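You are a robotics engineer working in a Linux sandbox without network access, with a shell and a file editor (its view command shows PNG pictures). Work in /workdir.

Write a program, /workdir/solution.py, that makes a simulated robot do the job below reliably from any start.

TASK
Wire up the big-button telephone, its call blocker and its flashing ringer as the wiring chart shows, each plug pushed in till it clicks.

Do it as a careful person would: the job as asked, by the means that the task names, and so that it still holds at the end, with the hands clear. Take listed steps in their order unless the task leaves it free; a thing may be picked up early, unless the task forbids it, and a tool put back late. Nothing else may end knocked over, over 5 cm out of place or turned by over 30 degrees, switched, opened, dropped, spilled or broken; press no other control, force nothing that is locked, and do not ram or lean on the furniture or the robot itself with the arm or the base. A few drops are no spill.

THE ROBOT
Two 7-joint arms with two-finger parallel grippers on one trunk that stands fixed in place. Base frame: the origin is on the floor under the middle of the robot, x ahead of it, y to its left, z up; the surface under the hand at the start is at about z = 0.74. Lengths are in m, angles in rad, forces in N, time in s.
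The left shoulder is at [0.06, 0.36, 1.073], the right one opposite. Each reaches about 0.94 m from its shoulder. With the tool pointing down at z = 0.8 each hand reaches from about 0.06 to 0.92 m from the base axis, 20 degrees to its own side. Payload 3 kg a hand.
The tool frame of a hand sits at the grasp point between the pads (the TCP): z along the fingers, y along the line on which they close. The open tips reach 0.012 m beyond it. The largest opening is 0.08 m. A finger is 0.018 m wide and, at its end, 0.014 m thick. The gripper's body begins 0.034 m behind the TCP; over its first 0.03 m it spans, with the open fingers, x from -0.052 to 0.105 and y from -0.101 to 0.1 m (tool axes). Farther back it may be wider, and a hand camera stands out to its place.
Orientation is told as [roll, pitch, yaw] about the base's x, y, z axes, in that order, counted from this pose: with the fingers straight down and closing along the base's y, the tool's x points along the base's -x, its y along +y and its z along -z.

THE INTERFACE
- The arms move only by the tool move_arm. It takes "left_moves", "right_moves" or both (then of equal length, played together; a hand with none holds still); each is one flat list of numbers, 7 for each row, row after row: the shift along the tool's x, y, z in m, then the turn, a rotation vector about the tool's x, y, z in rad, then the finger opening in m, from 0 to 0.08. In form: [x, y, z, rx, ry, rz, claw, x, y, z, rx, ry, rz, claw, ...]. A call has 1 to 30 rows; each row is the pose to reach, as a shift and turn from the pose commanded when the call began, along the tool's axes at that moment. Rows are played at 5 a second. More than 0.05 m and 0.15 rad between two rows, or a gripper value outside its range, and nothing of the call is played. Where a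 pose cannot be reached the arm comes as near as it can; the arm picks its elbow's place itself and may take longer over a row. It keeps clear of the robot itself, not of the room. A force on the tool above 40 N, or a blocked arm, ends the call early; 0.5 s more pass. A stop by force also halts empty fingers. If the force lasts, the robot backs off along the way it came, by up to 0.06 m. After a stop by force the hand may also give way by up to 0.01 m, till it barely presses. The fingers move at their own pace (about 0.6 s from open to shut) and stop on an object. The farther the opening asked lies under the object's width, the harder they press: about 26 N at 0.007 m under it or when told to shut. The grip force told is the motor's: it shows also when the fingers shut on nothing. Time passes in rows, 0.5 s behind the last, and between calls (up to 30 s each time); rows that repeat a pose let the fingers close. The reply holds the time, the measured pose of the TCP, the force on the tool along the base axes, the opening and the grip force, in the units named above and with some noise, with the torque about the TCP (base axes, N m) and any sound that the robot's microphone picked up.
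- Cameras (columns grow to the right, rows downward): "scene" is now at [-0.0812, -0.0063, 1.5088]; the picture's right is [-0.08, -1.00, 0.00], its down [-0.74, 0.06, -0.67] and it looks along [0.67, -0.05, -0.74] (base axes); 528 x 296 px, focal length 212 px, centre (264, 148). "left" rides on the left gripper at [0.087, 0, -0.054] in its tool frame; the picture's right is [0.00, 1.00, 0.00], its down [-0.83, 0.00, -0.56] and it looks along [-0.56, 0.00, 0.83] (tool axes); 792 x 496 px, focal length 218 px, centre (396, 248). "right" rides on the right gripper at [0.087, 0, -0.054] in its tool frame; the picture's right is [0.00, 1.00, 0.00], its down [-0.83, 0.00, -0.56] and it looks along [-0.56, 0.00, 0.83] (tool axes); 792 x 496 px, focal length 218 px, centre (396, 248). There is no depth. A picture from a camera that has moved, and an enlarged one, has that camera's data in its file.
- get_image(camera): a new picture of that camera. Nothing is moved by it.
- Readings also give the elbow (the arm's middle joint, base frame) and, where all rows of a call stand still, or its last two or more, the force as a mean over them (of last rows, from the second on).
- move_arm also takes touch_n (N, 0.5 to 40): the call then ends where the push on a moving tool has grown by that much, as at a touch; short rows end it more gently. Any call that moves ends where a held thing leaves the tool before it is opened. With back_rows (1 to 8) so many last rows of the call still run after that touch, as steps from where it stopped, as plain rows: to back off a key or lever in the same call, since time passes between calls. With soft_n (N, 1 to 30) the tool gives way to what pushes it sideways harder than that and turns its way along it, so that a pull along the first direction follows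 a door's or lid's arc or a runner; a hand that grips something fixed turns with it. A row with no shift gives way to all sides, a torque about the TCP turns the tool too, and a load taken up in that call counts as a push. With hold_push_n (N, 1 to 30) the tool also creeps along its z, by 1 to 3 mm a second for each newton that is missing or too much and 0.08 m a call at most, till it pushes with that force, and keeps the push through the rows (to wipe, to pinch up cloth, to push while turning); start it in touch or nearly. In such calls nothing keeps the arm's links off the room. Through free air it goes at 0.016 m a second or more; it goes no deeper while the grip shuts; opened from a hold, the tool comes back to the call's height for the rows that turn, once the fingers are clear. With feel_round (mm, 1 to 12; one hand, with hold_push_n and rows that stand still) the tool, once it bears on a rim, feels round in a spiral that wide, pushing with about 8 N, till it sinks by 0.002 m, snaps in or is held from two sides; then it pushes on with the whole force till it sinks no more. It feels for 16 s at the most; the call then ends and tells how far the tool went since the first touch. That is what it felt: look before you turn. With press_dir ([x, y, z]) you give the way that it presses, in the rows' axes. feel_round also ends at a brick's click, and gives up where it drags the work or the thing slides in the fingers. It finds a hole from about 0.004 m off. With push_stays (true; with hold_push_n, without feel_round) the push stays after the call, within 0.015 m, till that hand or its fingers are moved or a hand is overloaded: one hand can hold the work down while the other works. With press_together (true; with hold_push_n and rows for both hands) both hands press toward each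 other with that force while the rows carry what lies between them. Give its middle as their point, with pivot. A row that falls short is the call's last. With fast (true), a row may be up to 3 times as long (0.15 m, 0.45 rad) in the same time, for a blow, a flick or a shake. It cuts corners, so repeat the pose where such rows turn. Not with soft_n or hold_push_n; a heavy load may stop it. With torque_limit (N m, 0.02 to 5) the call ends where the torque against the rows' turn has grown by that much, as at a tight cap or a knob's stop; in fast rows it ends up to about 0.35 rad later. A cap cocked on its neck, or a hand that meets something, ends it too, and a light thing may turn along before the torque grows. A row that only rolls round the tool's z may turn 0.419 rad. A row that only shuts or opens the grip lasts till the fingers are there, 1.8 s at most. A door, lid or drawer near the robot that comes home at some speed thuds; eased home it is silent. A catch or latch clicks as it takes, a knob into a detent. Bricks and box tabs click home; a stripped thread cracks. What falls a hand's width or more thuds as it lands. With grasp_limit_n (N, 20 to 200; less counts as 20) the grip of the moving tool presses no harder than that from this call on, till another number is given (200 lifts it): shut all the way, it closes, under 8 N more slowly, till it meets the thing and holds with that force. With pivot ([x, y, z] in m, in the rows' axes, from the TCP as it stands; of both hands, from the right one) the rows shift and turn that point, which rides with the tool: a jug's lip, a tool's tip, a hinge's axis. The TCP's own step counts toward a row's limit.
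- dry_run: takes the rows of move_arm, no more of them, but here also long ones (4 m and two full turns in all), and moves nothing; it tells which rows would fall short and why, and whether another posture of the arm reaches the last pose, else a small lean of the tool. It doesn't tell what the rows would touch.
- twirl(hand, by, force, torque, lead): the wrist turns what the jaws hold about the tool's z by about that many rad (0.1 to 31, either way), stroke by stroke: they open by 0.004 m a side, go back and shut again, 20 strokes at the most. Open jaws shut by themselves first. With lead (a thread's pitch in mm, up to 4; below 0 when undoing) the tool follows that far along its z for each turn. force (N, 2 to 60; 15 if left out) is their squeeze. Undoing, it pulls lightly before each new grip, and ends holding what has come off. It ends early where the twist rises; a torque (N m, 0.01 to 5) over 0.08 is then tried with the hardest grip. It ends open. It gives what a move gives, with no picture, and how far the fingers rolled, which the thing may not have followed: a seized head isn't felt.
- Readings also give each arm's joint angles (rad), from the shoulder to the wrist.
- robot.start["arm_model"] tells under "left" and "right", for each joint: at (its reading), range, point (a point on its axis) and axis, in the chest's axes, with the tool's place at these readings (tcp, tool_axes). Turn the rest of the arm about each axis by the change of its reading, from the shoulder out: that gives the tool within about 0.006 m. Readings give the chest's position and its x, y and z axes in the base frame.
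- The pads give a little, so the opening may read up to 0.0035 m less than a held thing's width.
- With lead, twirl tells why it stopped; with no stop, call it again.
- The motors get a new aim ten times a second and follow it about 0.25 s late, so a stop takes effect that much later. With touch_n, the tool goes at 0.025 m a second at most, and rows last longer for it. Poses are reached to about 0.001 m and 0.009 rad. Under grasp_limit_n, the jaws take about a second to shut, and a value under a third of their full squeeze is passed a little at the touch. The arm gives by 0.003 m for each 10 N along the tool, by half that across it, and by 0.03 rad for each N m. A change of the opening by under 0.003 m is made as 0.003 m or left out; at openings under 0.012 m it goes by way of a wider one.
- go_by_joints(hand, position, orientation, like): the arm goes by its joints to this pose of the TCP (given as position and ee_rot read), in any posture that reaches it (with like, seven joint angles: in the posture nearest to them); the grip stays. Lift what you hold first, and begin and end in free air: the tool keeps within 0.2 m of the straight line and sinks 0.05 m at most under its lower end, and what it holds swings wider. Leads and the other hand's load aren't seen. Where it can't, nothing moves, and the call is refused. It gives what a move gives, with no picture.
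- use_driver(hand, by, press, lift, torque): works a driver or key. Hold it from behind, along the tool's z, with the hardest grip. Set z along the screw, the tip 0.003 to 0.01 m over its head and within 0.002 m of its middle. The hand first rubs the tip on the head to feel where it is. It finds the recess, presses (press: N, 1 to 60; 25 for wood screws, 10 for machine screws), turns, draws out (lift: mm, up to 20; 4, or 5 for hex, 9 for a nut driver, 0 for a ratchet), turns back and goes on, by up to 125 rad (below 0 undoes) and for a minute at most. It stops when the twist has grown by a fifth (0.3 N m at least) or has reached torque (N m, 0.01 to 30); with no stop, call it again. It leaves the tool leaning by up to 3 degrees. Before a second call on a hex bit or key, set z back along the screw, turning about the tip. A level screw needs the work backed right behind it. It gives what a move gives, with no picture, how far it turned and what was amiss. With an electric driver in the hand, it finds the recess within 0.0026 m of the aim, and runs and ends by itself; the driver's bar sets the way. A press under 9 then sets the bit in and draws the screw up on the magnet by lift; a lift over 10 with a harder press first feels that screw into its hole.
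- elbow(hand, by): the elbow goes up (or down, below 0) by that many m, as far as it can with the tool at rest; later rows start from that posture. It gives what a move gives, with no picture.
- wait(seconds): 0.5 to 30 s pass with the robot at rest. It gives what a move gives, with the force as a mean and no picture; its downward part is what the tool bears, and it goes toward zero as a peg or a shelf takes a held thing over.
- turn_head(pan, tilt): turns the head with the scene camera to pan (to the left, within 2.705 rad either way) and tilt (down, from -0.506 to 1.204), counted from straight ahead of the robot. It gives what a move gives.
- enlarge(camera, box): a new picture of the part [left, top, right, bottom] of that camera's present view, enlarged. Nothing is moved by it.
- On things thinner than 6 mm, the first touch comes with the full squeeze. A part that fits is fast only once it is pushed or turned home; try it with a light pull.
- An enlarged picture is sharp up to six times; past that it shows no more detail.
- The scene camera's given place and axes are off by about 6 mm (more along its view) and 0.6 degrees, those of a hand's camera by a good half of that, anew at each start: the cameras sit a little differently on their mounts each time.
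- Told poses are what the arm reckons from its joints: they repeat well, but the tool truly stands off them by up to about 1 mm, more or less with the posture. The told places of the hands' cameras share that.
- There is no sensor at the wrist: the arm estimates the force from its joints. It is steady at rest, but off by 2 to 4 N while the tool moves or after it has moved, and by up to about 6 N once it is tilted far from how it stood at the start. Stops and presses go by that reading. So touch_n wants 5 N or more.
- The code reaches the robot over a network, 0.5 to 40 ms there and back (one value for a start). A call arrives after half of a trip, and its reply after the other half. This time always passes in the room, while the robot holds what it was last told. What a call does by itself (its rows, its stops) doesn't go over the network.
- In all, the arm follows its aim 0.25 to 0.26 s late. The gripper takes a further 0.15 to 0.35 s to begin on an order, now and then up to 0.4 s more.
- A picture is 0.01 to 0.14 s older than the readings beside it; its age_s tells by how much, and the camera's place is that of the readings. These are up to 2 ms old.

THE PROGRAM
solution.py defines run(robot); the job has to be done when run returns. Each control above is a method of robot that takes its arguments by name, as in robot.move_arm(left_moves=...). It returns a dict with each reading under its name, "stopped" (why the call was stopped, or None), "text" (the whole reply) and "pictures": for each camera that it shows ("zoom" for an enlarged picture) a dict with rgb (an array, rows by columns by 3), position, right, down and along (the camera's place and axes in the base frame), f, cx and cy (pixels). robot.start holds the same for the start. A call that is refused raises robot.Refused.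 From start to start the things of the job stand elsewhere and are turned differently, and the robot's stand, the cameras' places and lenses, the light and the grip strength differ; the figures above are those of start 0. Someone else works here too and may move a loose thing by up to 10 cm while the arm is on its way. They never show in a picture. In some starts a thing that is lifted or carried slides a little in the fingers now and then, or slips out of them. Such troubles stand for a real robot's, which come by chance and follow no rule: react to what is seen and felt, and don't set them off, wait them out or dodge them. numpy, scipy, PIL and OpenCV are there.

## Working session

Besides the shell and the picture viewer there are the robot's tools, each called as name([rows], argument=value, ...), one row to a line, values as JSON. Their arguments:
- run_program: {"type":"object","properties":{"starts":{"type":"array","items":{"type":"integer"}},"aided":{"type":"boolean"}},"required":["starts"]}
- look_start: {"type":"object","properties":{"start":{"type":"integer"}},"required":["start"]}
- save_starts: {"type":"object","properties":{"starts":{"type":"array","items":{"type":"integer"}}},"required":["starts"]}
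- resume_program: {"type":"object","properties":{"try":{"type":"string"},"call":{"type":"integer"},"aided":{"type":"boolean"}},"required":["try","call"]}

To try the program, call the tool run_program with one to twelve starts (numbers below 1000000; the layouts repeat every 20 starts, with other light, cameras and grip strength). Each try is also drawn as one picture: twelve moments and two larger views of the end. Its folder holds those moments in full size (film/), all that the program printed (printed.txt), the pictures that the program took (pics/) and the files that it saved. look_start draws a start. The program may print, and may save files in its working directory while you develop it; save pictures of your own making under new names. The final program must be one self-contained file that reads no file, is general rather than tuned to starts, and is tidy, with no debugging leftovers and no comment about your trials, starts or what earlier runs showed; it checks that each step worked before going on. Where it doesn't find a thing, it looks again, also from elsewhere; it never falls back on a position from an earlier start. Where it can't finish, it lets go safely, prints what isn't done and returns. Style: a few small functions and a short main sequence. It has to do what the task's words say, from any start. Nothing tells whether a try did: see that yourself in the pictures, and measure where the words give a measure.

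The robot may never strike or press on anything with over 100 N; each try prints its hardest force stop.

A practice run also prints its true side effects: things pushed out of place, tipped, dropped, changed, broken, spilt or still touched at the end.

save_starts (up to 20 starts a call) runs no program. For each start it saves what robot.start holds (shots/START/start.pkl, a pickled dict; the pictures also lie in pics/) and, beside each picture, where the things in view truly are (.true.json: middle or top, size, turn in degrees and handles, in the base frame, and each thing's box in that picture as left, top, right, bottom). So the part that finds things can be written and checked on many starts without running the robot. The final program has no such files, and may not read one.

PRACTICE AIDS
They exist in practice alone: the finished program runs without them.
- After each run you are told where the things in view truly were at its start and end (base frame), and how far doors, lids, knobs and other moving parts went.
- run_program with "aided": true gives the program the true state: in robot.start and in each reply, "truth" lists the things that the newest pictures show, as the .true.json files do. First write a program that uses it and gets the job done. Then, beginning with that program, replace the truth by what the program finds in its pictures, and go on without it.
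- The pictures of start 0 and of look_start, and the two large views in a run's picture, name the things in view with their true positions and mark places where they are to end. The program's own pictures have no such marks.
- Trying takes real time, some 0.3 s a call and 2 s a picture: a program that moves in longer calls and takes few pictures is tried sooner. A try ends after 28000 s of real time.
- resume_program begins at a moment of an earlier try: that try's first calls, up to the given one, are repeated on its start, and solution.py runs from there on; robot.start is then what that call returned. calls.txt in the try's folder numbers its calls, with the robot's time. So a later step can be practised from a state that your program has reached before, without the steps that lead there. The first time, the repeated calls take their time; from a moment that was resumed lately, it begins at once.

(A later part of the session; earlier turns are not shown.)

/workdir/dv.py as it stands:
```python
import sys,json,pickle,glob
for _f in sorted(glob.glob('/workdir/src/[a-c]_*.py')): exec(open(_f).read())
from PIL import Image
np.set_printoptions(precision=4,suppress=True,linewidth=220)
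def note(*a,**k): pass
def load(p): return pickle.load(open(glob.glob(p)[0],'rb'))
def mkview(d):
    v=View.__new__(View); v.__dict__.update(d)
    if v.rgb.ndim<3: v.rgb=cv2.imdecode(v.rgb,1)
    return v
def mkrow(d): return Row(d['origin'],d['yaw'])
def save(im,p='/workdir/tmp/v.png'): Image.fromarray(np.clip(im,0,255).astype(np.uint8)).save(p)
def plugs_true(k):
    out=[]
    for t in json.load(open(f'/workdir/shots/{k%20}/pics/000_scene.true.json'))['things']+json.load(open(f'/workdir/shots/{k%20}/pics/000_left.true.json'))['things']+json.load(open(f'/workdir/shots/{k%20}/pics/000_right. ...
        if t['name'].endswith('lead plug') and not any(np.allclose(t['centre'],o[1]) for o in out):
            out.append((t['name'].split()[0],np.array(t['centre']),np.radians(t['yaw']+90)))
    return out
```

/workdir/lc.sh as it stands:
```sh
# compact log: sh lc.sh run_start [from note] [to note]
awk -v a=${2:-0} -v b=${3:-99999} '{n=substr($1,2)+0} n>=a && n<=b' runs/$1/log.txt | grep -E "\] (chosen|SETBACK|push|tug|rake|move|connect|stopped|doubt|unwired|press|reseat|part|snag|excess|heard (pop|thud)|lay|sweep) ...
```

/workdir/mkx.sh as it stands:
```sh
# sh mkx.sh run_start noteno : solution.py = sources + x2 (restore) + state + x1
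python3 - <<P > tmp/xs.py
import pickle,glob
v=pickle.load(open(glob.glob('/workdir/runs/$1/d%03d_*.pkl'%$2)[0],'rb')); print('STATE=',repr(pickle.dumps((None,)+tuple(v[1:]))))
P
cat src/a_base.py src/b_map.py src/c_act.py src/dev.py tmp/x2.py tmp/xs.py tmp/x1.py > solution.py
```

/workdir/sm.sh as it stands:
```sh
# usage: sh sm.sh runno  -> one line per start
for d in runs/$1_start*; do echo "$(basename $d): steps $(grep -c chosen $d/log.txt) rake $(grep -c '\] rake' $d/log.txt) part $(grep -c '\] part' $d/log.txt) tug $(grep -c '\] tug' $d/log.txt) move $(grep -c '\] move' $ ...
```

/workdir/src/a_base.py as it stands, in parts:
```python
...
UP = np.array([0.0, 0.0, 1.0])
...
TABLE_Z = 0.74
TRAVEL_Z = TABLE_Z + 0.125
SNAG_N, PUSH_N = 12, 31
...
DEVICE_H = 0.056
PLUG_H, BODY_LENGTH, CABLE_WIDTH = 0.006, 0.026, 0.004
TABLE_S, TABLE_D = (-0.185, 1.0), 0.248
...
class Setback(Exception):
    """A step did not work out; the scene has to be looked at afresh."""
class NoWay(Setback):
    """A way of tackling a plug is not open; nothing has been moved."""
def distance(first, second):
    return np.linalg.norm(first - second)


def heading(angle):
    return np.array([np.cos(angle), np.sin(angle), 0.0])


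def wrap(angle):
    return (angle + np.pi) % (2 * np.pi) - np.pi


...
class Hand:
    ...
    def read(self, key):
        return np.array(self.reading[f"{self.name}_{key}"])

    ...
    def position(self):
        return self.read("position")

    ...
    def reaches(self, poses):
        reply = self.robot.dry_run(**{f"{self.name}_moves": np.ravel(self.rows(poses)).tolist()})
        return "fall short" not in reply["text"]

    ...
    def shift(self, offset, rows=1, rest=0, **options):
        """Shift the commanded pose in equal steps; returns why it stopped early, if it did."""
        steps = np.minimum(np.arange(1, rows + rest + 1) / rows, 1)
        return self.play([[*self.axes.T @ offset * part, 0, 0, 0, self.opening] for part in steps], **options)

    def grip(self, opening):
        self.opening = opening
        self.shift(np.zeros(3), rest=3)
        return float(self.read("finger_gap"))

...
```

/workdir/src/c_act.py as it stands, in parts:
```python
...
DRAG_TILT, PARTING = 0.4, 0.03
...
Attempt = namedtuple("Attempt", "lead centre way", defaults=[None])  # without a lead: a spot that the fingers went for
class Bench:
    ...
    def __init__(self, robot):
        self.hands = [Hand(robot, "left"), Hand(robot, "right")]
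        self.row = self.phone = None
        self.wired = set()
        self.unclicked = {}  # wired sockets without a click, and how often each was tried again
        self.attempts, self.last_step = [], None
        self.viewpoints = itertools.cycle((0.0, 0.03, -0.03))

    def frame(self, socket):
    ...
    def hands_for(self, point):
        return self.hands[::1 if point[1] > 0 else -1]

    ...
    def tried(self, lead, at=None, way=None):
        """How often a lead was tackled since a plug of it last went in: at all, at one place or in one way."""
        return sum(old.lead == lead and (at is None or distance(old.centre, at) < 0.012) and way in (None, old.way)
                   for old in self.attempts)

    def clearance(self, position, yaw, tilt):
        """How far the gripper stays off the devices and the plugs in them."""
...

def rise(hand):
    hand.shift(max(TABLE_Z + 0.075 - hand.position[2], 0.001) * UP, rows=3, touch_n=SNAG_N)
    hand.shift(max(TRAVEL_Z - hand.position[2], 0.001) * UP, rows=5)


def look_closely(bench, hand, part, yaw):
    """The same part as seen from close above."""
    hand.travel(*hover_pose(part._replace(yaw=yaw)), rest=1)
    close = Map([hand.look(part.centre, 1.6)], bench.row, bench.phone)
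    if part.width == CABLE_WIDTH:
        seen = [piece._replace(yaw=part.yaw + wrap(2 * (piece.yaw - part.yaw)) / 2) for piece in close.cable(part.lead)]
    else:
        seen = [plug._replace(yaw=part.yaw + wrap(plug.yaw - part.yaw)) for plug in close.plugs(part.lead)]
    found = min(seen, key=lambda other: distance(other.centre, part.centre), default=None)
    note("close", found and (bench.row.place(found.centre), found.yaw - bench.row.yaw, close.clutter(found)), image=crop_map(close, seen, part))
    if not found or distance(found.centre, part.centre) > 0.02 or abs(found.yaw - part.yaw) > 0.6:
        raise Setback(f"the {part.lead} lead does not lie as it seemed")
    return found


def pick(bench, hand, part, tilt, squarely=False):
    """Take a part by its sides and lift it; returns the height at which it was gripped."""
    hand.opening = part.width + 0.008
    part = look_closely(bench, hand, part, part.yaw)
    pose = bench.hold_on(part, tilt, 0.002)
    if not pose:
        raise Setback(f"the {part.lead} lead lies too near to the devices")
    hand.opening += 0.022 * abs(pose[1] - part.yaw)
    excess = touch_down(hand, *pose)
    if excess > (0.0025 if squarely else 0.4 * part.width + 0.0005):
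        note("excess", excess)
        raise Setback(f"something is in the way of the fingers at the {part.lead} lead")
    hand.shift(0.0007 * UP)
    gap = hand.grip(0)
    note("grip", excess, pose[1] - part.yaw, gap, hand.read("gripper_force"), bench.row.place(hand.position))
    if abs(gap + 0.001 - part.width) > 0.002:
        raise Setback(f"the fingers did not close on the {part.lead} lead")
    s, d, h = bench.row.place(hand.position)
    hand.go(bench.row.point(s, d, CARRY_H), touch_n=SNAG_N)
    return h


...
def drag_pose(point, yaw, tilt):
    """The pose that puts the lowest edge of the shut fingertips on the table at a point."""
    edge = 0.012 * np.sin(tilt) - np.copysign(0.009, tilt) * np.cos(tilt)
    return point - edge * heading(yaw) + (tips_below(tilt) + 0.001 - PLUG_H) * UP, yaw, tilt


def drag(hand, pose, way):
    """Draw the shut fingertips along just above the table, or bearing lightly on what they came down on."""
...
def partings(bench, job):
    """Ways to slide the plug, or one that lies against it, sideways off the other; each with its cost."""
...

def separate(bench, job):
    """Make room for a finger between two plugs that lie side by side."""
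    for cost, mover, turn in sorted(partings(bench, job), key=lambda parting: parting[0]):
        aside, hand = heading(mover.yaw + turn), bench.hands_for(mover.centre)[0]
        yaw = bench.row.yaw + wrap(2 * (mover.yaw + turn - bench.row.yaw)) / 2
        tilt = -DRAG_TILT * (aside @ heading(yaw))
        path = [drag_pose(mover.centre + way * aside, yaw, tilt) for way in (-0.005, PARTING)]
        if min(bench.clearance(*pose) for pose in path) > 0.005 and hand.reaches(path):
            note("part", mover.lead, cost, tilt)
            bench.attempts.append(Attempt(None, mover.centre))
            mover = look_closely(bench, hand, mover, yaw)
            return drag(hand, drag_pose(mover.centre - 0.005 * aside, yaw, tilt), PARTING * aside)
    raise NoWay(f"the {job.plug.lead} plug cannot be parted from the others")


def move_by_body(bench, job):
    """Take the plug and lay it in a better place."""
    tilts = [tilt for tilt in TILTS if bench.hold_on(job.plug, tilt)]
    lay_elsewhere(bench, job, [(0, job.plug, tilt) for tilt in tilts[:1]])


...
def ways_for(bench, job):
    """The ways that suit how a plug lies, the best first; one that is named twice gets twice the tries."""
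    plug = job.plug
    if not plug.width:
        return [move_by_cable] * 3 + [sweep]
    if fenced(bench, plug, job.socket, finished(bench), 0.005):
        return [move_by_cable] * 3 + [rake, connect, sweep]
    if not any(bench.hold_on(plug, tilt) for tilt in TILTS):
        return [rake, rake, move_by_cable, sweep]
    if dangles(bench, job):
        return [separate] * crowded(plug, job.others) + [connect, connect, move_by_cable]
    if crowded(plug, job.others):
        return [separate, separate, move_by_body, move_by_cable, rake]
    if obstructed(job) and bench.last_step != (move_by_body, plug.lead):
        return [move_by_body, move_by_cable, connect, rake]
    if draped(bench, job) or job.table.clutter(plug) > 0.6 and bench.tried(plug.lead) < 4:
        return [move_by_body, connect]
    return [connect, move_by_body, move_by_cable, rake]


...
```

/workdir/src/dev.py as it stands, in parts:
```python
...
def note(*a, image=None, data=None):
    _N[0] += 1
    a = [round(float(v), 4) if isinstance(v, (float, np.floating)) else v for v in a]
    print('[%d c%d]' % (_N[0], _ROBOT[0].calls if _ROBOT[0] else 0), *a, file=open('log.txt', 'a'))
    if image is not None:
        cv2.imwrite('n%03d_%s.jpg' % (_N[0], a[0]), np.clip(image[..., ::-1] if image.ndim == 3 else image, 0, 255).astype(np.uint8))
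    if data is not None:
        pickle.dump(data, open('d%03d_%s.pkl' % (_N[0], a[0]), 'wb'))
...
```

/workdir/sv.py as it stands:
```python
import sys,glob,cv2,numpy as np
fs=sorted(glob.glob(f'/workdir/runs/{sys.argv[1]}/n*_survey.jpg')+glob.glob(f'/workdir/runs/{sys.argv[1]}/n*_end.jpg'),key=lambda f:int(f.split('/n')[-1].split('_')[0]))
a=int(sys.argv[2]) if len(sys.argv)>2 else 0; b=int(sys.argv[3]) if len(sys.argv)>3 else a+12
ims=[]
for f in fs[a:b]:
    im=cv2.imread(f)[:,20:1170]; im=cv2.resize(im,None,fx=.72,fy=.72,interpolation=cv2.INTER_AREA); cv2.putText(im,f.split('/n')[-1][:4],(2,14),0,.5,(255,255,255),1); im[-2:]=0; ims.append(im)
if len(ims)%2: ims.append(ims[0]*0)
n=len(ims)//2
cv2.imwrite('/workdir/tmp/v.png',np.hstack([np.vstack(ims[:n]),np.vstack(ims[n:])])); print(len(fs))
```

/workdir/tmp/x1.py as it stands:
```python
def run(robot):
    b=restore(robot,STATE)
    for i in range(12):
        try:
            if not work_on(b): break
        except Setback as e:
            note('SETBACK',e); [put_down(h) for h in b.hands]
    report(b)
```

```bash
cd /workdir; sh sm.sh 033; sh lc.sh 033_start151; sh lc.sh 033_start147
```

```text
033_start140: steps 21 rake 3 part 0 tug 0 move 7 probes 35 setb 1 thud 0 stop 0  end 10 0
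033_start143: steps 20 rake 2 part 0 tug 0 move 7 probes 10 setb 1 thud 0 stop 0  end 10 0
033_start144: steps 26 rake 3 part 0 tug 4 move 8 probes 10 setb 3 thud 0 stop 0  end 10 0
033_start146: steps 22 rake 3 part 0 tug 1 move 8 probes 10 setb 0 thud 0 stop 0  end 10 0
033_start147: steps 29 rake 4 part 0 tug 3 move 10 probes 13 setb 4 thud 0 stop 3  end 10 0
033_start148: steps 19 rake 4 part 0 tug 1 move 2 probes 12 setb 2 thud 0 stop 0  end 10 0
033_start150: steps 18 rake 4 part 0 tug 0 move 4 probes 10 setb 0 thud 0 stop 0  end 10 0
033_start151: steps 45 rake 6 part 2 tug 5 move 14 probes 8 setb 15 thud 0 stop 0  end 8 0
033_start152: steps 17 rake 3 part 0 tug 2 move 2 probes 21 setb 0 thud 0 stop 0  end 10 0
033_start154: steps 27 rake 2 part 1 tug 0 move 11 probes 10 setb 3 thud 0 stop 0  end 10 0
033_start156: steps 23 rake 4 part 1 tug 0 move 7 probes 22 setb 1 thud 0 stop 0  end 10 0
033_start157: steps 24 rake 2 part 1 tug 2 move 8 probes 13 setb 3 thud 1 stop 1  end 10 0

[11c30] grey .074 .057 1.6 |rake
[16c51] grey .101 .113 2.4 |connect l line terminal LINE .12 |OK
[28c101] grey .241 .071 -1.1 |move 1.062 [.241 .071] [.216 .124 ] .5 |excess .007 |INWAY
[35c121] grey .240 .072 -1.1 |connect l call blocker LINE .12 |excess .006 |INWAY
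[45c147] grey .240 .072 -1.1 |move 1.047 [.240 .072] [.215 .124 ] .5
[51c174] grey .224 .119 -1.0 |move .881 [.224 .119] [.124 .106 ] .0
[57c200] grey .134 .103 -0.3 |connect l call blocker LINE .12 |OK
[69c247] red* .166 .075 1.5 |rake
[75c269] red* .169 .123 1.9 |part black 1.0 .4
[82c293] red* .169 .122 1.8 |move 1.060 [.169 .122] [.144 .16 ] -.5
[89c320] black .206 .174 1.8 |part white .0 .4
[96c343] black .206 .172 1.8 |move .563 [.206 .172] [.206 .124] -.5
[103c370] black .205 .125 1.3 |connect l call blocker 6 V .12 |OK
[115c416] black .433 .091 -1.1 |move .942 [.433 .091] [.358 .124 ] .0
[121c443] black .360 .126 -0.8 |move .516 [.360 .126] [.385 .16 ] .0 |excess .006 |INWAY
[128c463] black .362 .130 -0.8 |connect l power block 6 V .12 |excess .006 |INWAY
[138c489] black .365 .128 -0.9 |move .596 [.365 .128] [.365 .178] .0 |excess .006 |INWAY
[145c509] black .360 .130 -0.8 |tug 2.539 [.331 .157] [.323 .125] .5 |excess .003 |INWAY
[152c530] black .361 .134 -0.9 |rake
[157c550] black .392 .165 -1.4 |connect l power block 6 V .12 |OK
[169c601] white* .675 .032 -1.3 |rake
[174c621] white* .68 .126 -1.7 |move 1.155 [.68 .126] [.68 .178] .5
[180c647] blue .776 .127 -1.5 |connect r flashing ringer BELL .12 |OK
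[192c695] blue .45 .137 1.6 |move .579 [.45 .137] [.475 .178] .0
[198c721] white* .613 .008 1.6
[201c731] white* .611 .008 1.6
[204c741] white* .613 .007 1.7
[207c751] white* .613 .008 1.6
[210c761] blue .473 .184 1.6 |connect r telephone BELL .3 |OK
[227c819] white .428 .049 1.9 |rake |doubt telephone BELL .512
[233c839] white .454 .110 2.4 |move 1.626 [.454 .110] [.404 .124] -1.1 |SETBACK the fingers did not close on the white |doubt telephone BELL .497
[241c872] white .453 .108 2.3 |tug 2.298 [.477 .084] [.435 .135] -1.1 |SETBACK the fingers did not close on the white
[248c902] white .456 .108 2.3 |rake
[253c929] red .736 .166 -1.8 |connect r flashing ringer 9 V .3 |OK
[265c975] red .202 .174 1.7 |connect l power block 9 V .12 |OK
[277c1025] white .449 .137 2.3 |tug 7.293 [.476 .112] [.384 .190] -1.1
[284c1052] white .350 .177 1.2 |connect l call blocker PHONE .12 |SETBACK the fingers did not close on the white
[294c1082] white .350 .175 1.2 |move .700 [.350 .175] [.300 .178 ] .0 |SETBACK the fingers did not close on the white
[301c1106] white .350 .176 1.2 |tug 1.273 [.384 .189] [.334 .191] .0
[307c1131] white .294 .176 1.3 |connect l call blocker PHONE .12 |SETBACK the fingers did not close on the white
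[318c1163] white .293 .175 1.3 |move .550 [.293 .175] [.243 .196] .0 |SETBACK the fingers did not close on the white
[326c1188] white .294 .174 1.3 |tug 1.078 [.327 .183] [.277 .204] .0
[333c1215] white .241 .196 1.3 |connect l call blocker PHONE .12 |SETBACK the fingers did not close on the white
[343c1246] white .24 .195 1.4 |connect l call blocker PHONE .12 |SETBACK the fingers did not close on the white
[354c1277] white .241 .195 1.4 |move .373 [.241 .195] [.191 .196] .0 |SETBACK the fingers did not close on the white

[11c30] white* .105 .037 1.3 |rake |drag -.000 True
[16c51] white* .107 .043 1.4 |rake
[21c72] white* .105 .126 1.6 |move .448 [.105 .126] [.13 .178] .0
[27c98] grey -.013 .093 1.1 |connect l line terminal LINE .12 |OK
[39c145] grey .236 .135 -1.5 |move .779 [.236 .135] [.186 .178] .0
[45c171] white* .08 .154 1.6 |move .495 [.08 .154] [.105 .196] .0
[52c198] grey .209 .183 -1.6 |move .580 [.209 .183] [.184 .142] .0
[58c224] grey .195 .145 -1.2 |connect l call blocker LINE .12 |excess .003 |INWAY
[68c250] grey .196 .144 -1.2 |move .547 [.196 .144] [.146 .124 ] .0
[74c276] grey .160 .112 -0.9 |connect l call blocker LINE .12 |push False 2 -.039 [.196 31.756 .8 ] |push False 0 .000 [-.855 -.847 1.4 ] |press False False .003 .008 |doubt call blocker LINE .0 |unwired call blocker LINE
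[92c348] white* .092 .125 2.0 |move .599 [.092 .125] [.117 .16 ] -.5
[99c375] grey .205 .083 -1.1 |connect l call blocker LINE .12 |push False 2 -.037 [-1.202 27.975 .9 ] |OK |press True False .016 .008
[115c458] black .242 .04 1.5 |rake |drag -.000 True
[120c479] black .243 .106 1.8 |move .562 [.243 .106] [.193 .142 ] -.5
[126c505] black .194 .142 1.4 |connect l call blocker 6 V .12 |OK
[139c552] black .452 .093 -1.4 |move .910 [.452 .093] [.427 .16 ] .0
[145c578] black .427 .156 -1.4 |connect l power block 6 V .12 |OK
[157c627] red* .644 .074 -1.4 |rake
[162c647] red* .647 .133 -1.8 |move .737 [.647 .133] [.697 .178] .5
[168c673] white* .579 .137 -1.7 |move .833 [.579 .137] [.554 .16 ] .5
[175c700] blue .747 .122 -1.5 |connect r flashing ringer BELL .4 |OK
[187c750] blue .44 .116 1.3 |connect r telephone BELL .3 |push False 2 -.021 [1.924 33.745 1. ] |OK |press True False .030 .008
[201c838] white .076 .102 2.3 |tug 6.797 [.273 .121] [.323 .179] .0 |snag stopped in row 2 ( [.044 .042 -0. ] [.550 |SETBACK the left hand did not arrive |row 5 (left hand): 46 N |snag stopped in row 1 ( [.006 .002 -.008] [.57 |row 1 (left hand): 50 N |snag stopped in row 1 ( [.013 .004 -.010] [.58 |SETBACK the left hand did not arrive |row 2 (left hand): 52 N |snag stopped in row 2 ( [.085 .008 -.080] [.59
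[216c868] white .089 .092 2.0 |tug 2.568 [.201 .103] [.232 .187] -.5 |excess .003 |INWAY
[223c889] white .58 .163 -1.4 |connect r telephone LINE .12 |OK
[235c936] white .085 .093 2.1 |tug 1.994 [.164 .095 ] [.203 .199] -.5
[241c961] white .15 .141 1.3 |connect l call blocker PHONE .12 |OK
[253c1013] red .695 .176 -1.3 |connect r flashing ringer 9 V .3 |OK
[265c1066] red .223 .194 1.5 |connect r power block 9 V .12 |OK
```

```bash
cd /workdir && grep '\] grip' runs/033_start151/log.txt | tail -16 | cut -c1-60; sed -n '/^\[201 /,/^\[216 /p' runs/033_start147/log.txt | cut -c1-200; grep heard runs/033_start147/log.txt | tr '\n' ' '; sed -n 838,862p runs/033_start147/calls.txt | tr '\n' ';'; python3 sv.py 033_start151 20 36
```

```text
[195 c704] grip -0.0001 0.0 0.0111 44.9 [0.4546 0.1361 0.014
[221 c783] grip -0.0005 0.0 0.0109 44.9 [0.4766 0.1831 0.014
[236 c856] grip 0.0 0.0 0.0116 44.9 [0.4581 0.1068 0.0142]
[244 c887] grip 0.0008 0.0 0.006 45.2 [0.4731 0.0925 0.0131]
[259 c945] grip 0.0007 0.0 0.0111 45.4 [0.7312 0.1642 0.0151
[271 c990] grip 0.0 0.0 0.0111 45.2 [0.2059 0.1731 0.0139]
[280 c1034] grip 0.0003 0.0 0.0026 45.2 [0.4763 0.1135 0.012
[290 c1067] grip -0.0001 0.0 0.0116 44.7 [0.351  0.1765 0.01
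[297 c1091] grip -0.0001 0.0 0.0116 45.0 [0.3503 0.176  0.01
[304 c1115] grip 0.0 0.0 0.002 44.7 [0.3816 0.1891 0.0122]
[313 c1147] grip 0.0001 0.0 0.0116 44.8 [0.2949 0.1749 0.013
[321 c1172] grip 0.0 0.0 0.0116 44.7 [0.2939 0.1745 0.0138]
[329 c1197] grip 0.0002 0.0 0.0026 44.7 [0.3347 0.1849 0.013
[339 c1231] grip -0.0001 0.0 0.0116 45.6 [0.2428 0.1952 0.01
[349 c1261] grip 0.0001 0.0 0.0116 44.8 [0.2424 0.1944 0.013
[357 c1286] grip 0.0 0.0 0.0116 44.7 [0.2422 0.1939 0.0144]
[201 c838] chosen white 0.0768 0.1024 0.006 2.2676 0.7335
[202 c839] tug 6.7972 [0.2732 0.1216] [0.3232 0.1792] 0.0
[203 c841] close (array([0.2737, 0.1223, 0.006 ]), np.float64(-1.9005737547672688), np.float32(0.050546054))
[204 c847] grip -0.0004 0.0 0.0022 44.0 [0.2688 0.1205 0.0119]
[205 c849] snag stopped in row 2 ( [ 0.0449  0.0425 -0.    ] [0.5509 0.0431 0.8062] [ 7.6  4.1 -1.3] [ 0.291  0.552  0.271  2.08  -0.291  0.532 -1.075]
[206 c849] SETBACK the left hand did not arrive
[207 c853] stopped stopped in row 5 (left hand): the force on the tool passed its limit at 46 N (the readings are from after the stop); the commanded pose is now the measured one
[208 c854] snag stopped in row 1 ( [ 0.0069  0.0027 -0.0086] [0.5754 0.057  0.8564] [11.9  1.5 -8.8] [ 0.223  0.473  0.312  2.049 -0.251  0.641 -1.145]
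[209 c855] stopped stopped in row 1 (left hand): the force on the tool passed its limit at 50 N (the readings are from after the stop); the commanded pose is now the measured one
[210 c855] snag stopped in row 1 ( [ 0.0136  0.0046 -0.0103] [0.589  0.0616 0.8547] [14.1 -1.1 -8.1] [ 0.225  0.485  0.291  2.04  -0.272  0.599 -1.129]
[211 c855] SETBACK the left hand did not arrive
[212 c858] stopped stopped in row 2 (left hand): the force on the tool passed its limit at 52 N (the readings are from after the stop); the commanded pose is now the measured one
[213 c858] snag stopped in row 2 ( [ 0.0856  0.0088 -0.0803] [0.5962 0.0662 0.8609] [ 16.3  -0.7 -12.5] [ 0.232  0.478  0.274  2.026 -0.264  0.611 -1.052]
[214 c864] phone 0.5303 [ 0.5251 -0.0057  0.    ] -0.0175
[215 c868] survey
[216 c868] chosen white 0.089 0.092 0.006 2.0407 0.864
[35 c129] heard snap [110 c442] heard snap [134 c535] heard snap [153 c611] heard snap [183 c734] heard snap [196 c822] heard snap [231 c920] heard snap [249 c997] heard snap [261 c1050] heard snap [273 c1100] heard snap 838 1293.2 s enlarge;839 1295.1 s dry_run;840 1299.4 s move_arm;841 1299.5 s enlarge;842 1300.8 s move_arm;843 1302.1 s move_arm;844 1304.3 s move_arm;845 1307.3 s move_arm;846 1308.2 s move_arm;847 1309.9 s move_arm;848 1312.6 s move_arm;849 1314.3 s move_arm;850 1317.6 s move_arm;851 1319.4 s move_arm;852 1322.2 s move_arm;853 1324.5 s move_arm;854 1326.2 s move_arm;855 1327.6 s move_arm;856 1330.1 s move_arm;857 1331.6 s move_arm;858 1332.6 s move_arm;859 1336.8 s move_arm;860 1336.8 s enlarge;861 1349.2 s move_arm;862 1349.3 s enlarge;45
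```

View /workdir/tmp/v.png

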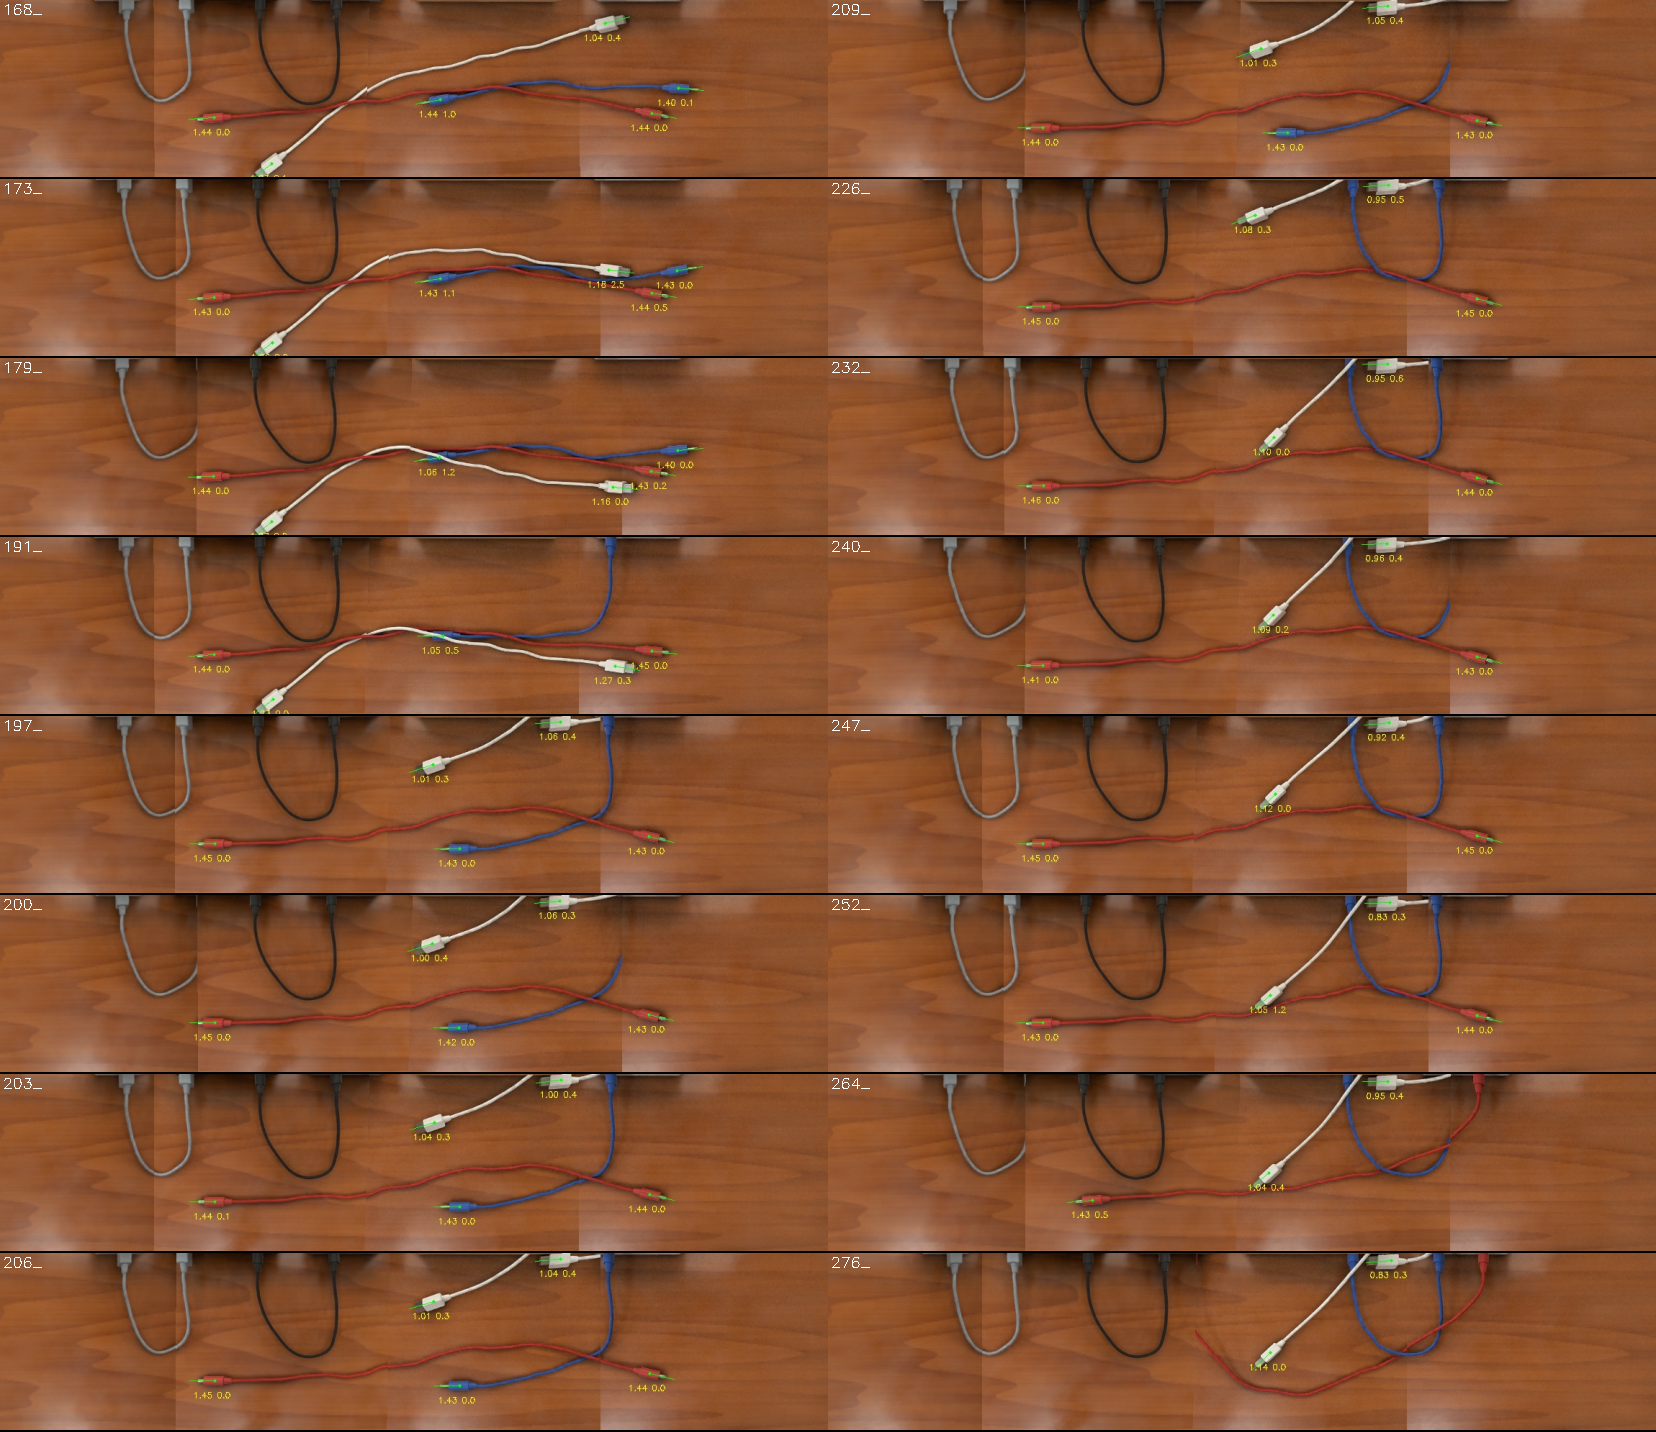

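```bash
cd /workdir && sed -n '/^\[192 /,/^\[197 /p' runs/033_start151/log.txt | cut -c1-160; sed -n 696,721p runs/033_start151/calls.txt | tr '\n' ';'; cat > tmp/t10.py <<'P'
exec(open('/workdir/dv.py').read())
r,n=sys.argv[1].split(':')
views=load(f'/workdir/runs/{r}/d{int(n):03d}_survey.pkl')[0]
ims=[cv2.resize(mkview(v).rgb,(640,400)) for v in views]
save(np.vstack([np.hstack(ims[:2]),np.hstack(ims[2:])]))
P
python3 tmp/t10.py 033_start151:197; ls runs/033_start151/pics | grep -E '^7[0-3].*png' | tr '\n' ' '
```

```text
[192 c695] chosen blue 0.45 0.137 0.006 1.5727 0.8065
[193 c696] move 0.5797 [0.45  0.137] [0.475 0.178] 0.0
[194 c698] close (array([0.45 , 0.136, 0.006]), np.float64(1.5727214046832427), np.float32(0.4744986))
[195 c704] grip -0.0001 0.0 0.0111 44.9 [0.4546 0.1361 0.0142]
[196 c713] phone 0.5943 [ 0.51  -0.003  0.   ] 0.0
[197 c721] survey
696 1046.8 s dry_run;697 1050.5 s move_arm;698 1050.5 s enlarge;699 1051.7 s move_arm;700 1053.0 s move_arm;701 1055.2 s move_arm;702 1058.2 s move_arm;703 1058.9 s move_arm;704 1060.6 s move_arm;705 1063.1 s move_arm;706 1065.6 s move_arm;707 1068.9 s move_arm;708 1070.6 s move_arm;709 1073.5 s move_arm;710 1075.0 s move_arm;711 1078.5 s move_arm;712 1080.2 s move_arm;713 1080.2 s get_image;714 1081.8 s move_arm;715 1081.8 s enlarge;716 1084.4 s move_arm;717 1084.4 s enlarge;718 1087.3 s move_arm;719 1087.3 s enlarge;720 1089.8 s move_arm;721 1089.8 s enlarge;700_zoom.png 702_zoom.png 704_zoom.png 708_zoom.png 710_zoom.png 713_zoom.png 
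```

View /workdir/tmp/v.png

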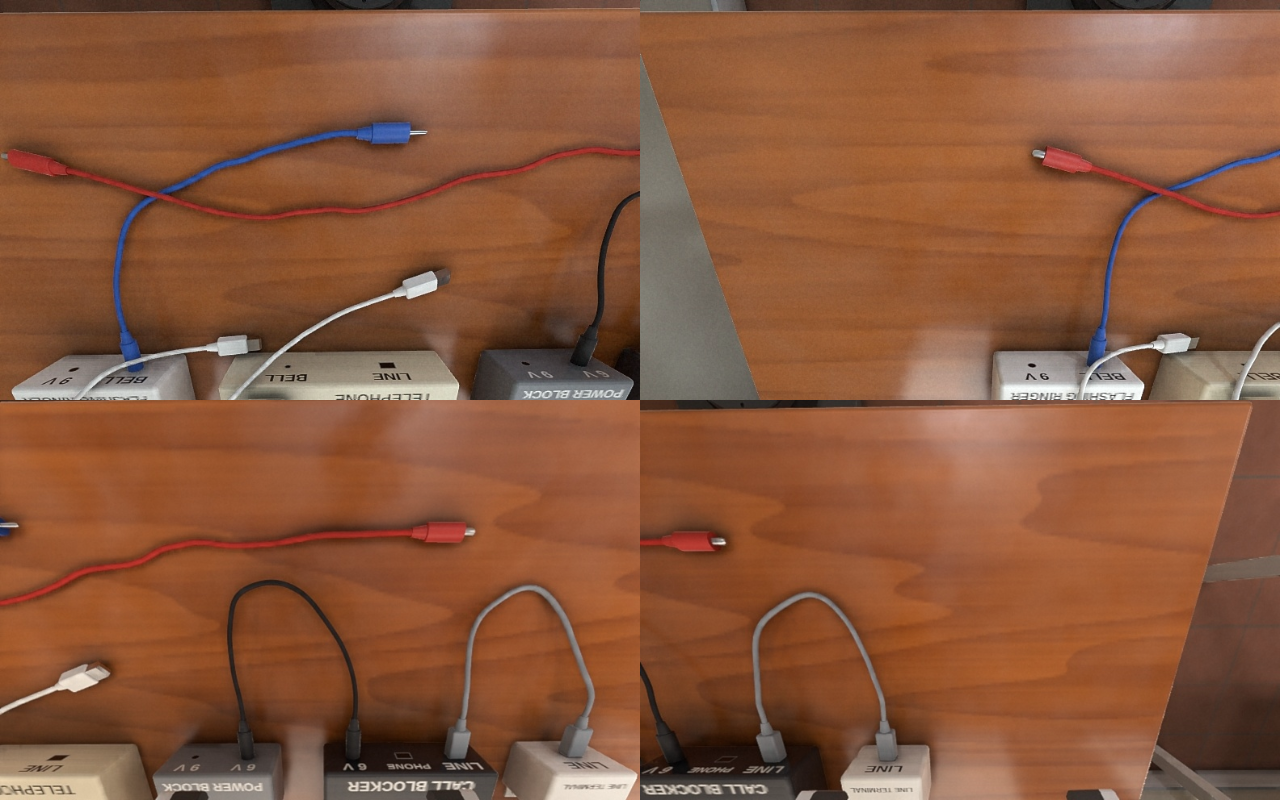

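```bash
cd /workdir && cat > pic.py <<'P'
# python3 pic.py run_start call [call...] -> tmp/v.png with the pictures taken at those calls
import sys,glob,cv2,numpy as np
r='/workdir/runs/'+sys.argv[1]
calls=[int(l.split()[0]) for l in open(r+'/calls.txt') if l.split()[-1] in('enlarge','get_image')]
fs=sorted((f for f in glob.glob(r+'/pics/*.png') if not f.split('/')[-1].startswith('000')),key=lambda f:int(f.split('/')[-1].split('_')[0]))
print(len(calls),len(fs))
ims=[cv2.resize(cv2.imread(fs[calls.index(int(c))]),(792,496)) for c in sys.argv[2:]]
cv2.imwrite('/workdir/tmp/v.png',np.hstack(ims))
P
python3 pic.py 033_start151 698 713; ls runs/033_start151/film
```

```text
299 299
00_0s.png
01_49s.png
02_112s.png
03_179s.png
04_282s.png
05_432s.png
06_660s.png
07_814s.png
08_1008s.png
09_1245s.png
10_1613s.png
11_1924s.png
```

View /workdir/tmp/v.png

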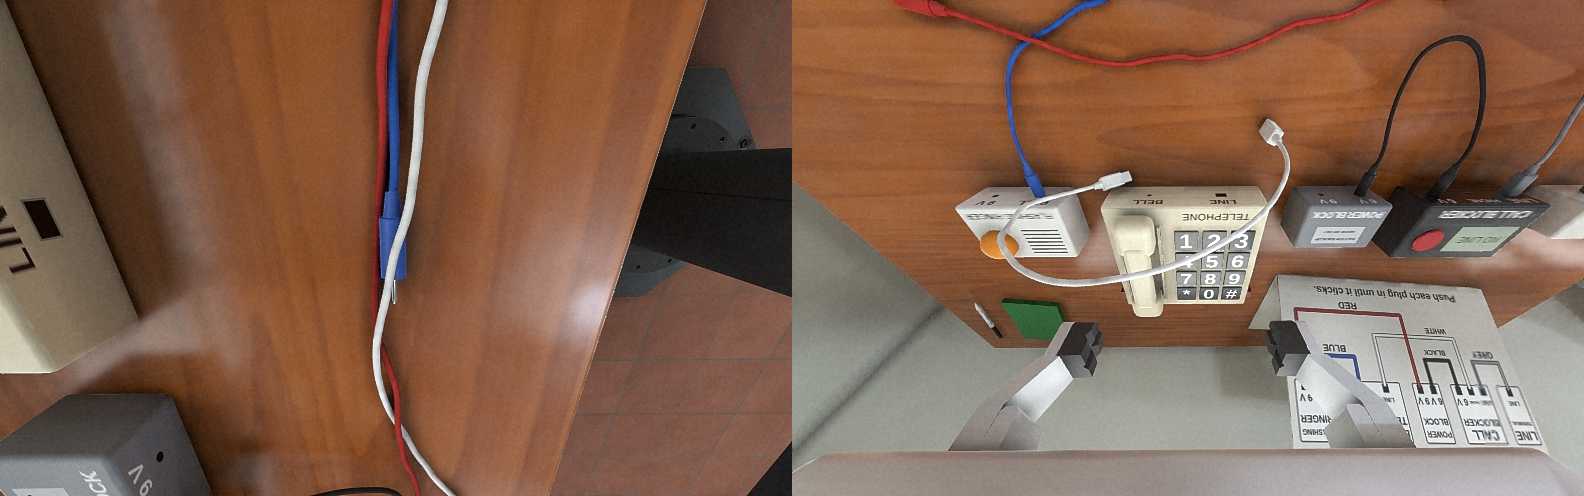

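```bash
cd /workdir && grep -c "heard pop" runs/0[23][0238]_*/log.txt | grep -v ':0'; python3 - <<'P'
p='src/c_act.py'; t=open(p).read()
old=t[t.index('def rise(hand)'):t.index('def look_closely')]
t=t.replace(old,'''def rise(hand):
    """Lift the empty fingers; just over the devices they open wide, to shed any cable that hangs on a pad."""
    for height in (TABLE_Z + 0.075, TRAVEL_Z):
        if hand.shift(max(height - hand.position[2], 0.001) * UP, rows=4, touch_n=SNAG_N):
            hand.wary = 3
        if hand.position[2] > TABLE_Z + 0.07 and hand.opening < 0.08:
            hand.grip(0.08)


''')
old=t[t.index('def separate(bench'):t.index('def move_by_body')]
t=t.replace(old,'''def nudge(bench, plug, turn, start, length):
    """Draw a fingertip sideways over a plug's top, from a start counted from its middle; returns whether it could."""
    aside, hand = heading(plug.yaw + turn), bench.hands_for(plug.centre)[0]
    yaw = bench.row.yaw + wrap(2 * (plug.yaw + turn - bench.row.yaw)) / 2
    tilt = -DRAG_TILT * (aside @ heading(yaw))
    path = [drag_pose(plug.centre + way * aside, yaw, tilt) for way in (start, length)]
    if min(bench.clearance(*pose) for pose in path) < 0.005 or not hand.reaches(path):
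        return False
    note("part", plug.lead, start, tilt)
    bench.attempts.append(Attempt(None, plug.centre))
    plug = look_closely(bench, hand, plug, yaw)
    drag(hand, drag_pose(plug.centre + start * aside, yaw, tilt), length * aside)
    return True


def separate(bench, job):
    """Make room for a finger between two plugs that lie side by side."""
    options = sorted(partings(bench, job), key=lambda parting: parting[0])
    if not any(nudge(bench, mover, turn, -0.005, PARTING) for _, mover, turn in options):
        raise NoWay(f"the {job.plug.lead} plug cannot be parted from the others")


def lay_flat(bench, job):
    """Roll a plug that stands on its narrow side onto a broad one, the other way round each time."""
    bench.on_edge = None
    turn = np.pi / 2 * (-1) ** bench.tried(job.plug.lead, way=lay_flat)
    if not any(nudge(bench, job.plug, side, 0.002, 0.019) for side in (turn, -turn)):
        raise NoWay(f"the {job.plug.lead} plug cannot be laid flat")


''')
t=t.replace('''    if abs(gap + 0.001 - part.width) > 0.002:
        raise''','''    if part.width > PLUG_THICKNESS and abs(gap + 0.0005 - PLUG_THICKNESS) < 0.0012:
        bench.on_edge = part
        raise Setback(f"the {part.lead} plug stands on its narrow side")
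    if abs(gap + 0.001 - part.width) > 0.002:
        raise''')
t=t.replace('''        self.attempts, self.last_step = [], None
''','''        self.attempts, self.last_step = [], None
        self.on_edge = None  # a plug that was felt to stand on its narrow side
''')
t=t.replace('''        return [move_by_cable] * 3 + [sweep]
''','''        return [move_by_cable] * 3 + [sweep]
    if bench.on_edge and distance(bench.on_edge.centre, plug.centre) < 0.012:
        return [lay_flat, lay_flat, move_by_cable]
''')
open(p,'w').write(t)
p='src/a_base.py'; t=open(p).read()
t=t.replace("PLUG_H, BODY_LENGTH, CABLE_WIDTH = 0.006, 0.026, 0.004","PLUG_H, PLUG_THICKNESS, BODY_LENGTH, CABLE_WIDTH = 0.006, 0.012, 0.026, 0.004")
open(p,'w').write(t)
P
cat > tmp/t11.py <<'P'
import glob,numpy as np
g=[]
for f in glob.glob('/workdir/runs/0[23][0238]_start*/log.txt'):
    lead=None
    for l in open(f):
        w=l.split()
        if len(w)<3: continue
        if w[2]=='chosen': lead=w[3]
        if w[2]=='tug': lead=None
        if w[2]=='grip' and lead and lead[:4] in('grey','whit') and '020_' not in f: g.append((float(w[5]),f[14:26],w[0]))
g.sort(); print(len(g),[x for x in g if x[0]<.0135],g[-3:])
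P
python3 tmp/t11.py; sed -i 's/range(12)/range(16)/' tmp/x1.py; sh mkx.sh 033_start151 353
```

```text
372 [(0.0, '028_start17/', '[129'), (0.0116, '033_start151', '[236'), (0.0116, '033_start151', '[290'), (0.0116, '033_start151', '[297'), (0.0116, '033_start151', '[313'), (0.0116, '033_start151', '[321'), (0.0116, '033_start151', '[339'), (0.0116, '033_start151', '[349'), (0.0116, '033_start151', '[357')] [(0.0148, '028_start7/l', '[53'), (0.0152, '028_start8/l', '[85'), (0.0175, '028_start6/l', '[199')]
```

resume_program(try="033_start151", call=1277)

```text
start 151: the program ran to its end; ended at 2569 s after 427 calls; force stops 0; side effects: none; picture: runs/034_start151/film.png
truly, at the start (base frame, m): grey telephone lead middle [0.62, 0.225, 0.743]; grey lead plug middle [0.595, 0.376, 0.746], turned 6.0 degrees; grey lead plug middle [0.653, 0.075, 0.746], turned -168.0 degrees; white telephone lead middle [0.569, 0.014, 0.743]; white lead plug middle [0.495, 0.261, 0.746], turned 12.0 degrees; white lead plug middle [0.651, -0.231, 0.746], turned -164.0 degrees; blue telephone lead middle [0.56, -0.165, 0.743]; blue lead plug middle [0.534, 0.001, 0.746], turned 14.0 degrees; blue lead plug middle [0.566, -0.333, 0.746], turned 179.0 degrees; black telephone lead middle [0.632, 0.021, 0.743]; black lead plug middle [0.633, 0.177, 0.746], turned -4.0 degrees; black lead plug middle [0.638, -0.135, 0.746], turned -178.0 degrees; red telephone lead middle [0.563, -0.03, 0.744]; red lead plug middle [0.596, 0.272, 0.746], turned -6.0 degrees; red lead plug middle [0.526, -0.332, 0.746], turned 177.0 degrees; big-button telephone handset middle [0.773, -0.114, 0.815], turned -87.0 degrees
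truly, at the end (base frame, m): grey telephone lead middle [0.559, 0.389, 0.756]; grey lead plug middle [0.637, 0.45, 0.77], turned -87.0 degrees; grey lead plug middle [0.643, 0.346, 0.77], turned -87.0 degrees; white telephone lead middle [0.459, 0.138, 0.746]; white lead plug middle [0.469, 0.387, 0.747], turned -70.0 degrees; white lead plug middle [0.555, -0.08, 0.748], turned 136.0 degrees; blue telephone lead middle [0.584, -0.179, 0.759]; blue lead plug middle [0.666, -0.105, 0.77], turned -87.0 degrees; blue lead plug middle [0.672, -0.241, 0.77], turned -87.0 degrees; black telephone lead middle [0.566, 0.195, 0.76]; black lead plug middle [0.646, 0.254, 0.77], turned -87.0 degrees; black lead plug middle [0.65, 0.159, 0.77], turned -87.0 degrees; red telephone lead middle [0.541, -0.084, 0.752]; red lead plug middle [0.653, 0.111, 0.77], turned 93.0 degrees; red lead plug middle [0.673, -0.297, 0.77], turned 92.0 degrees; big-button telephone handset middle [0.774, -0.114, 0.815], turned -87.0 degrees
Not done: the white lead is not plugged into call blocker PHONE.
Not done: the white lead is not plugged into telephone LINE.
```

```bash
cd /workdir; sh lc.sh 034_start151; grep -E '\] (drag|grip)' runs/034_start151/log.txt | cut -c1-42 | tr '\n' ';'; python3 sv.py 034_start151 0 16
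```

```text
[3c14] white .24 .195 1.4 |connect l call blocker PHONE .12 |SETBACK the white plug stands on its narrow si
[13c46] white .238 .195 1.4 |part white .002 -.4
[19c69] white .24 .194 1.4 |move .370 [.24 .194] [.19 .196] .0 |SETBACK the white plug stands on its narrow si
[27c95] white .608 .029 0.2 |tug 3.802 [.545 .202] [.370 .191] -.5
[33c122] white .082 .182 1.5 |connect l call blocker PHONE .12 |SETBACK the white plug stands on its narrow si
[43c153] white .075 .184 1.6 |part white .002 .4
[49c176] white .577 .099 -1.1 |tug 1.226 [.544 .114] [.494 .139] .0
[55c202] white .546 .128 -0.9 |connect r telephone LINE .12 |SETBACK the white plug stands on its narrow si
[65c233] white .065 .19 1.6 |connect l call blocker PHONE .12 |SETBACK the white plug stands on its narrow si
[75c264] white .547 .126 -0.9 |move .435 [.547 .126] [.522 .142 ] .0 |SETBACK the white plug stands on its narrow si
[82c290] white .066 .188 1.6 |move .574 [.066 .188] [.091 .196] .0 |SETBACK the white plug stands on its narrow si
[90c316] white .063 .19 1.6 |part white .002 -.4
[96c339] white .539 .117 -0.9 |move .458 [.539 .117] [.489 .106 ] .0
[102c366] white .488 .104 -0.6 |tug .791 [.468 .136] [.443 .102] .0
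[108c392] white .479 .061 -0.4 |tug .934 [.465 .093] [.490 .12 ] .0
[114c418] white .524 .094 -0.8 |rake
[9 c30] grip -0.0001 0.0 0.0116 45.6 [0.24;[16 c54] drag 0.0149 False;[22 c78] grip 0.0 0.0 0.0116 45.3 [0.243  ;[30 c105] grip 0.0 0.0 0.002 44.8 [0.5407 ;[39 c137] grip -0.0001 0.0 0.0116 45.1 [0.;[46 c161] drag 0.0151 False;[52 c185] grip 0.0006 0.0 0.0019 44.9 [0.5;[61 c217] grip 0.0004 0.0 0.0116 44.5 [0.5;[71 c248] grip 0.0001 0.0 0.0116 45.4 [0.0;[78 c274] grip 0.0004 0.0 0.0116 45.2 [0.5;[85 c299] grip 0.0001 0.0 0.0116 45.3 [0.0;[93 c324] drag 0.015 False;[99 c348] grip 0.0005 0.0 0.0139 44.6 [0.5;[105 c375] grip 0.0007 0.0 0.002 45.3 [0.4;[111 c401] grip 0.0007 0.0 0.0019 45.1 [0.;[116 c423] drag 0.0131 False;16
```

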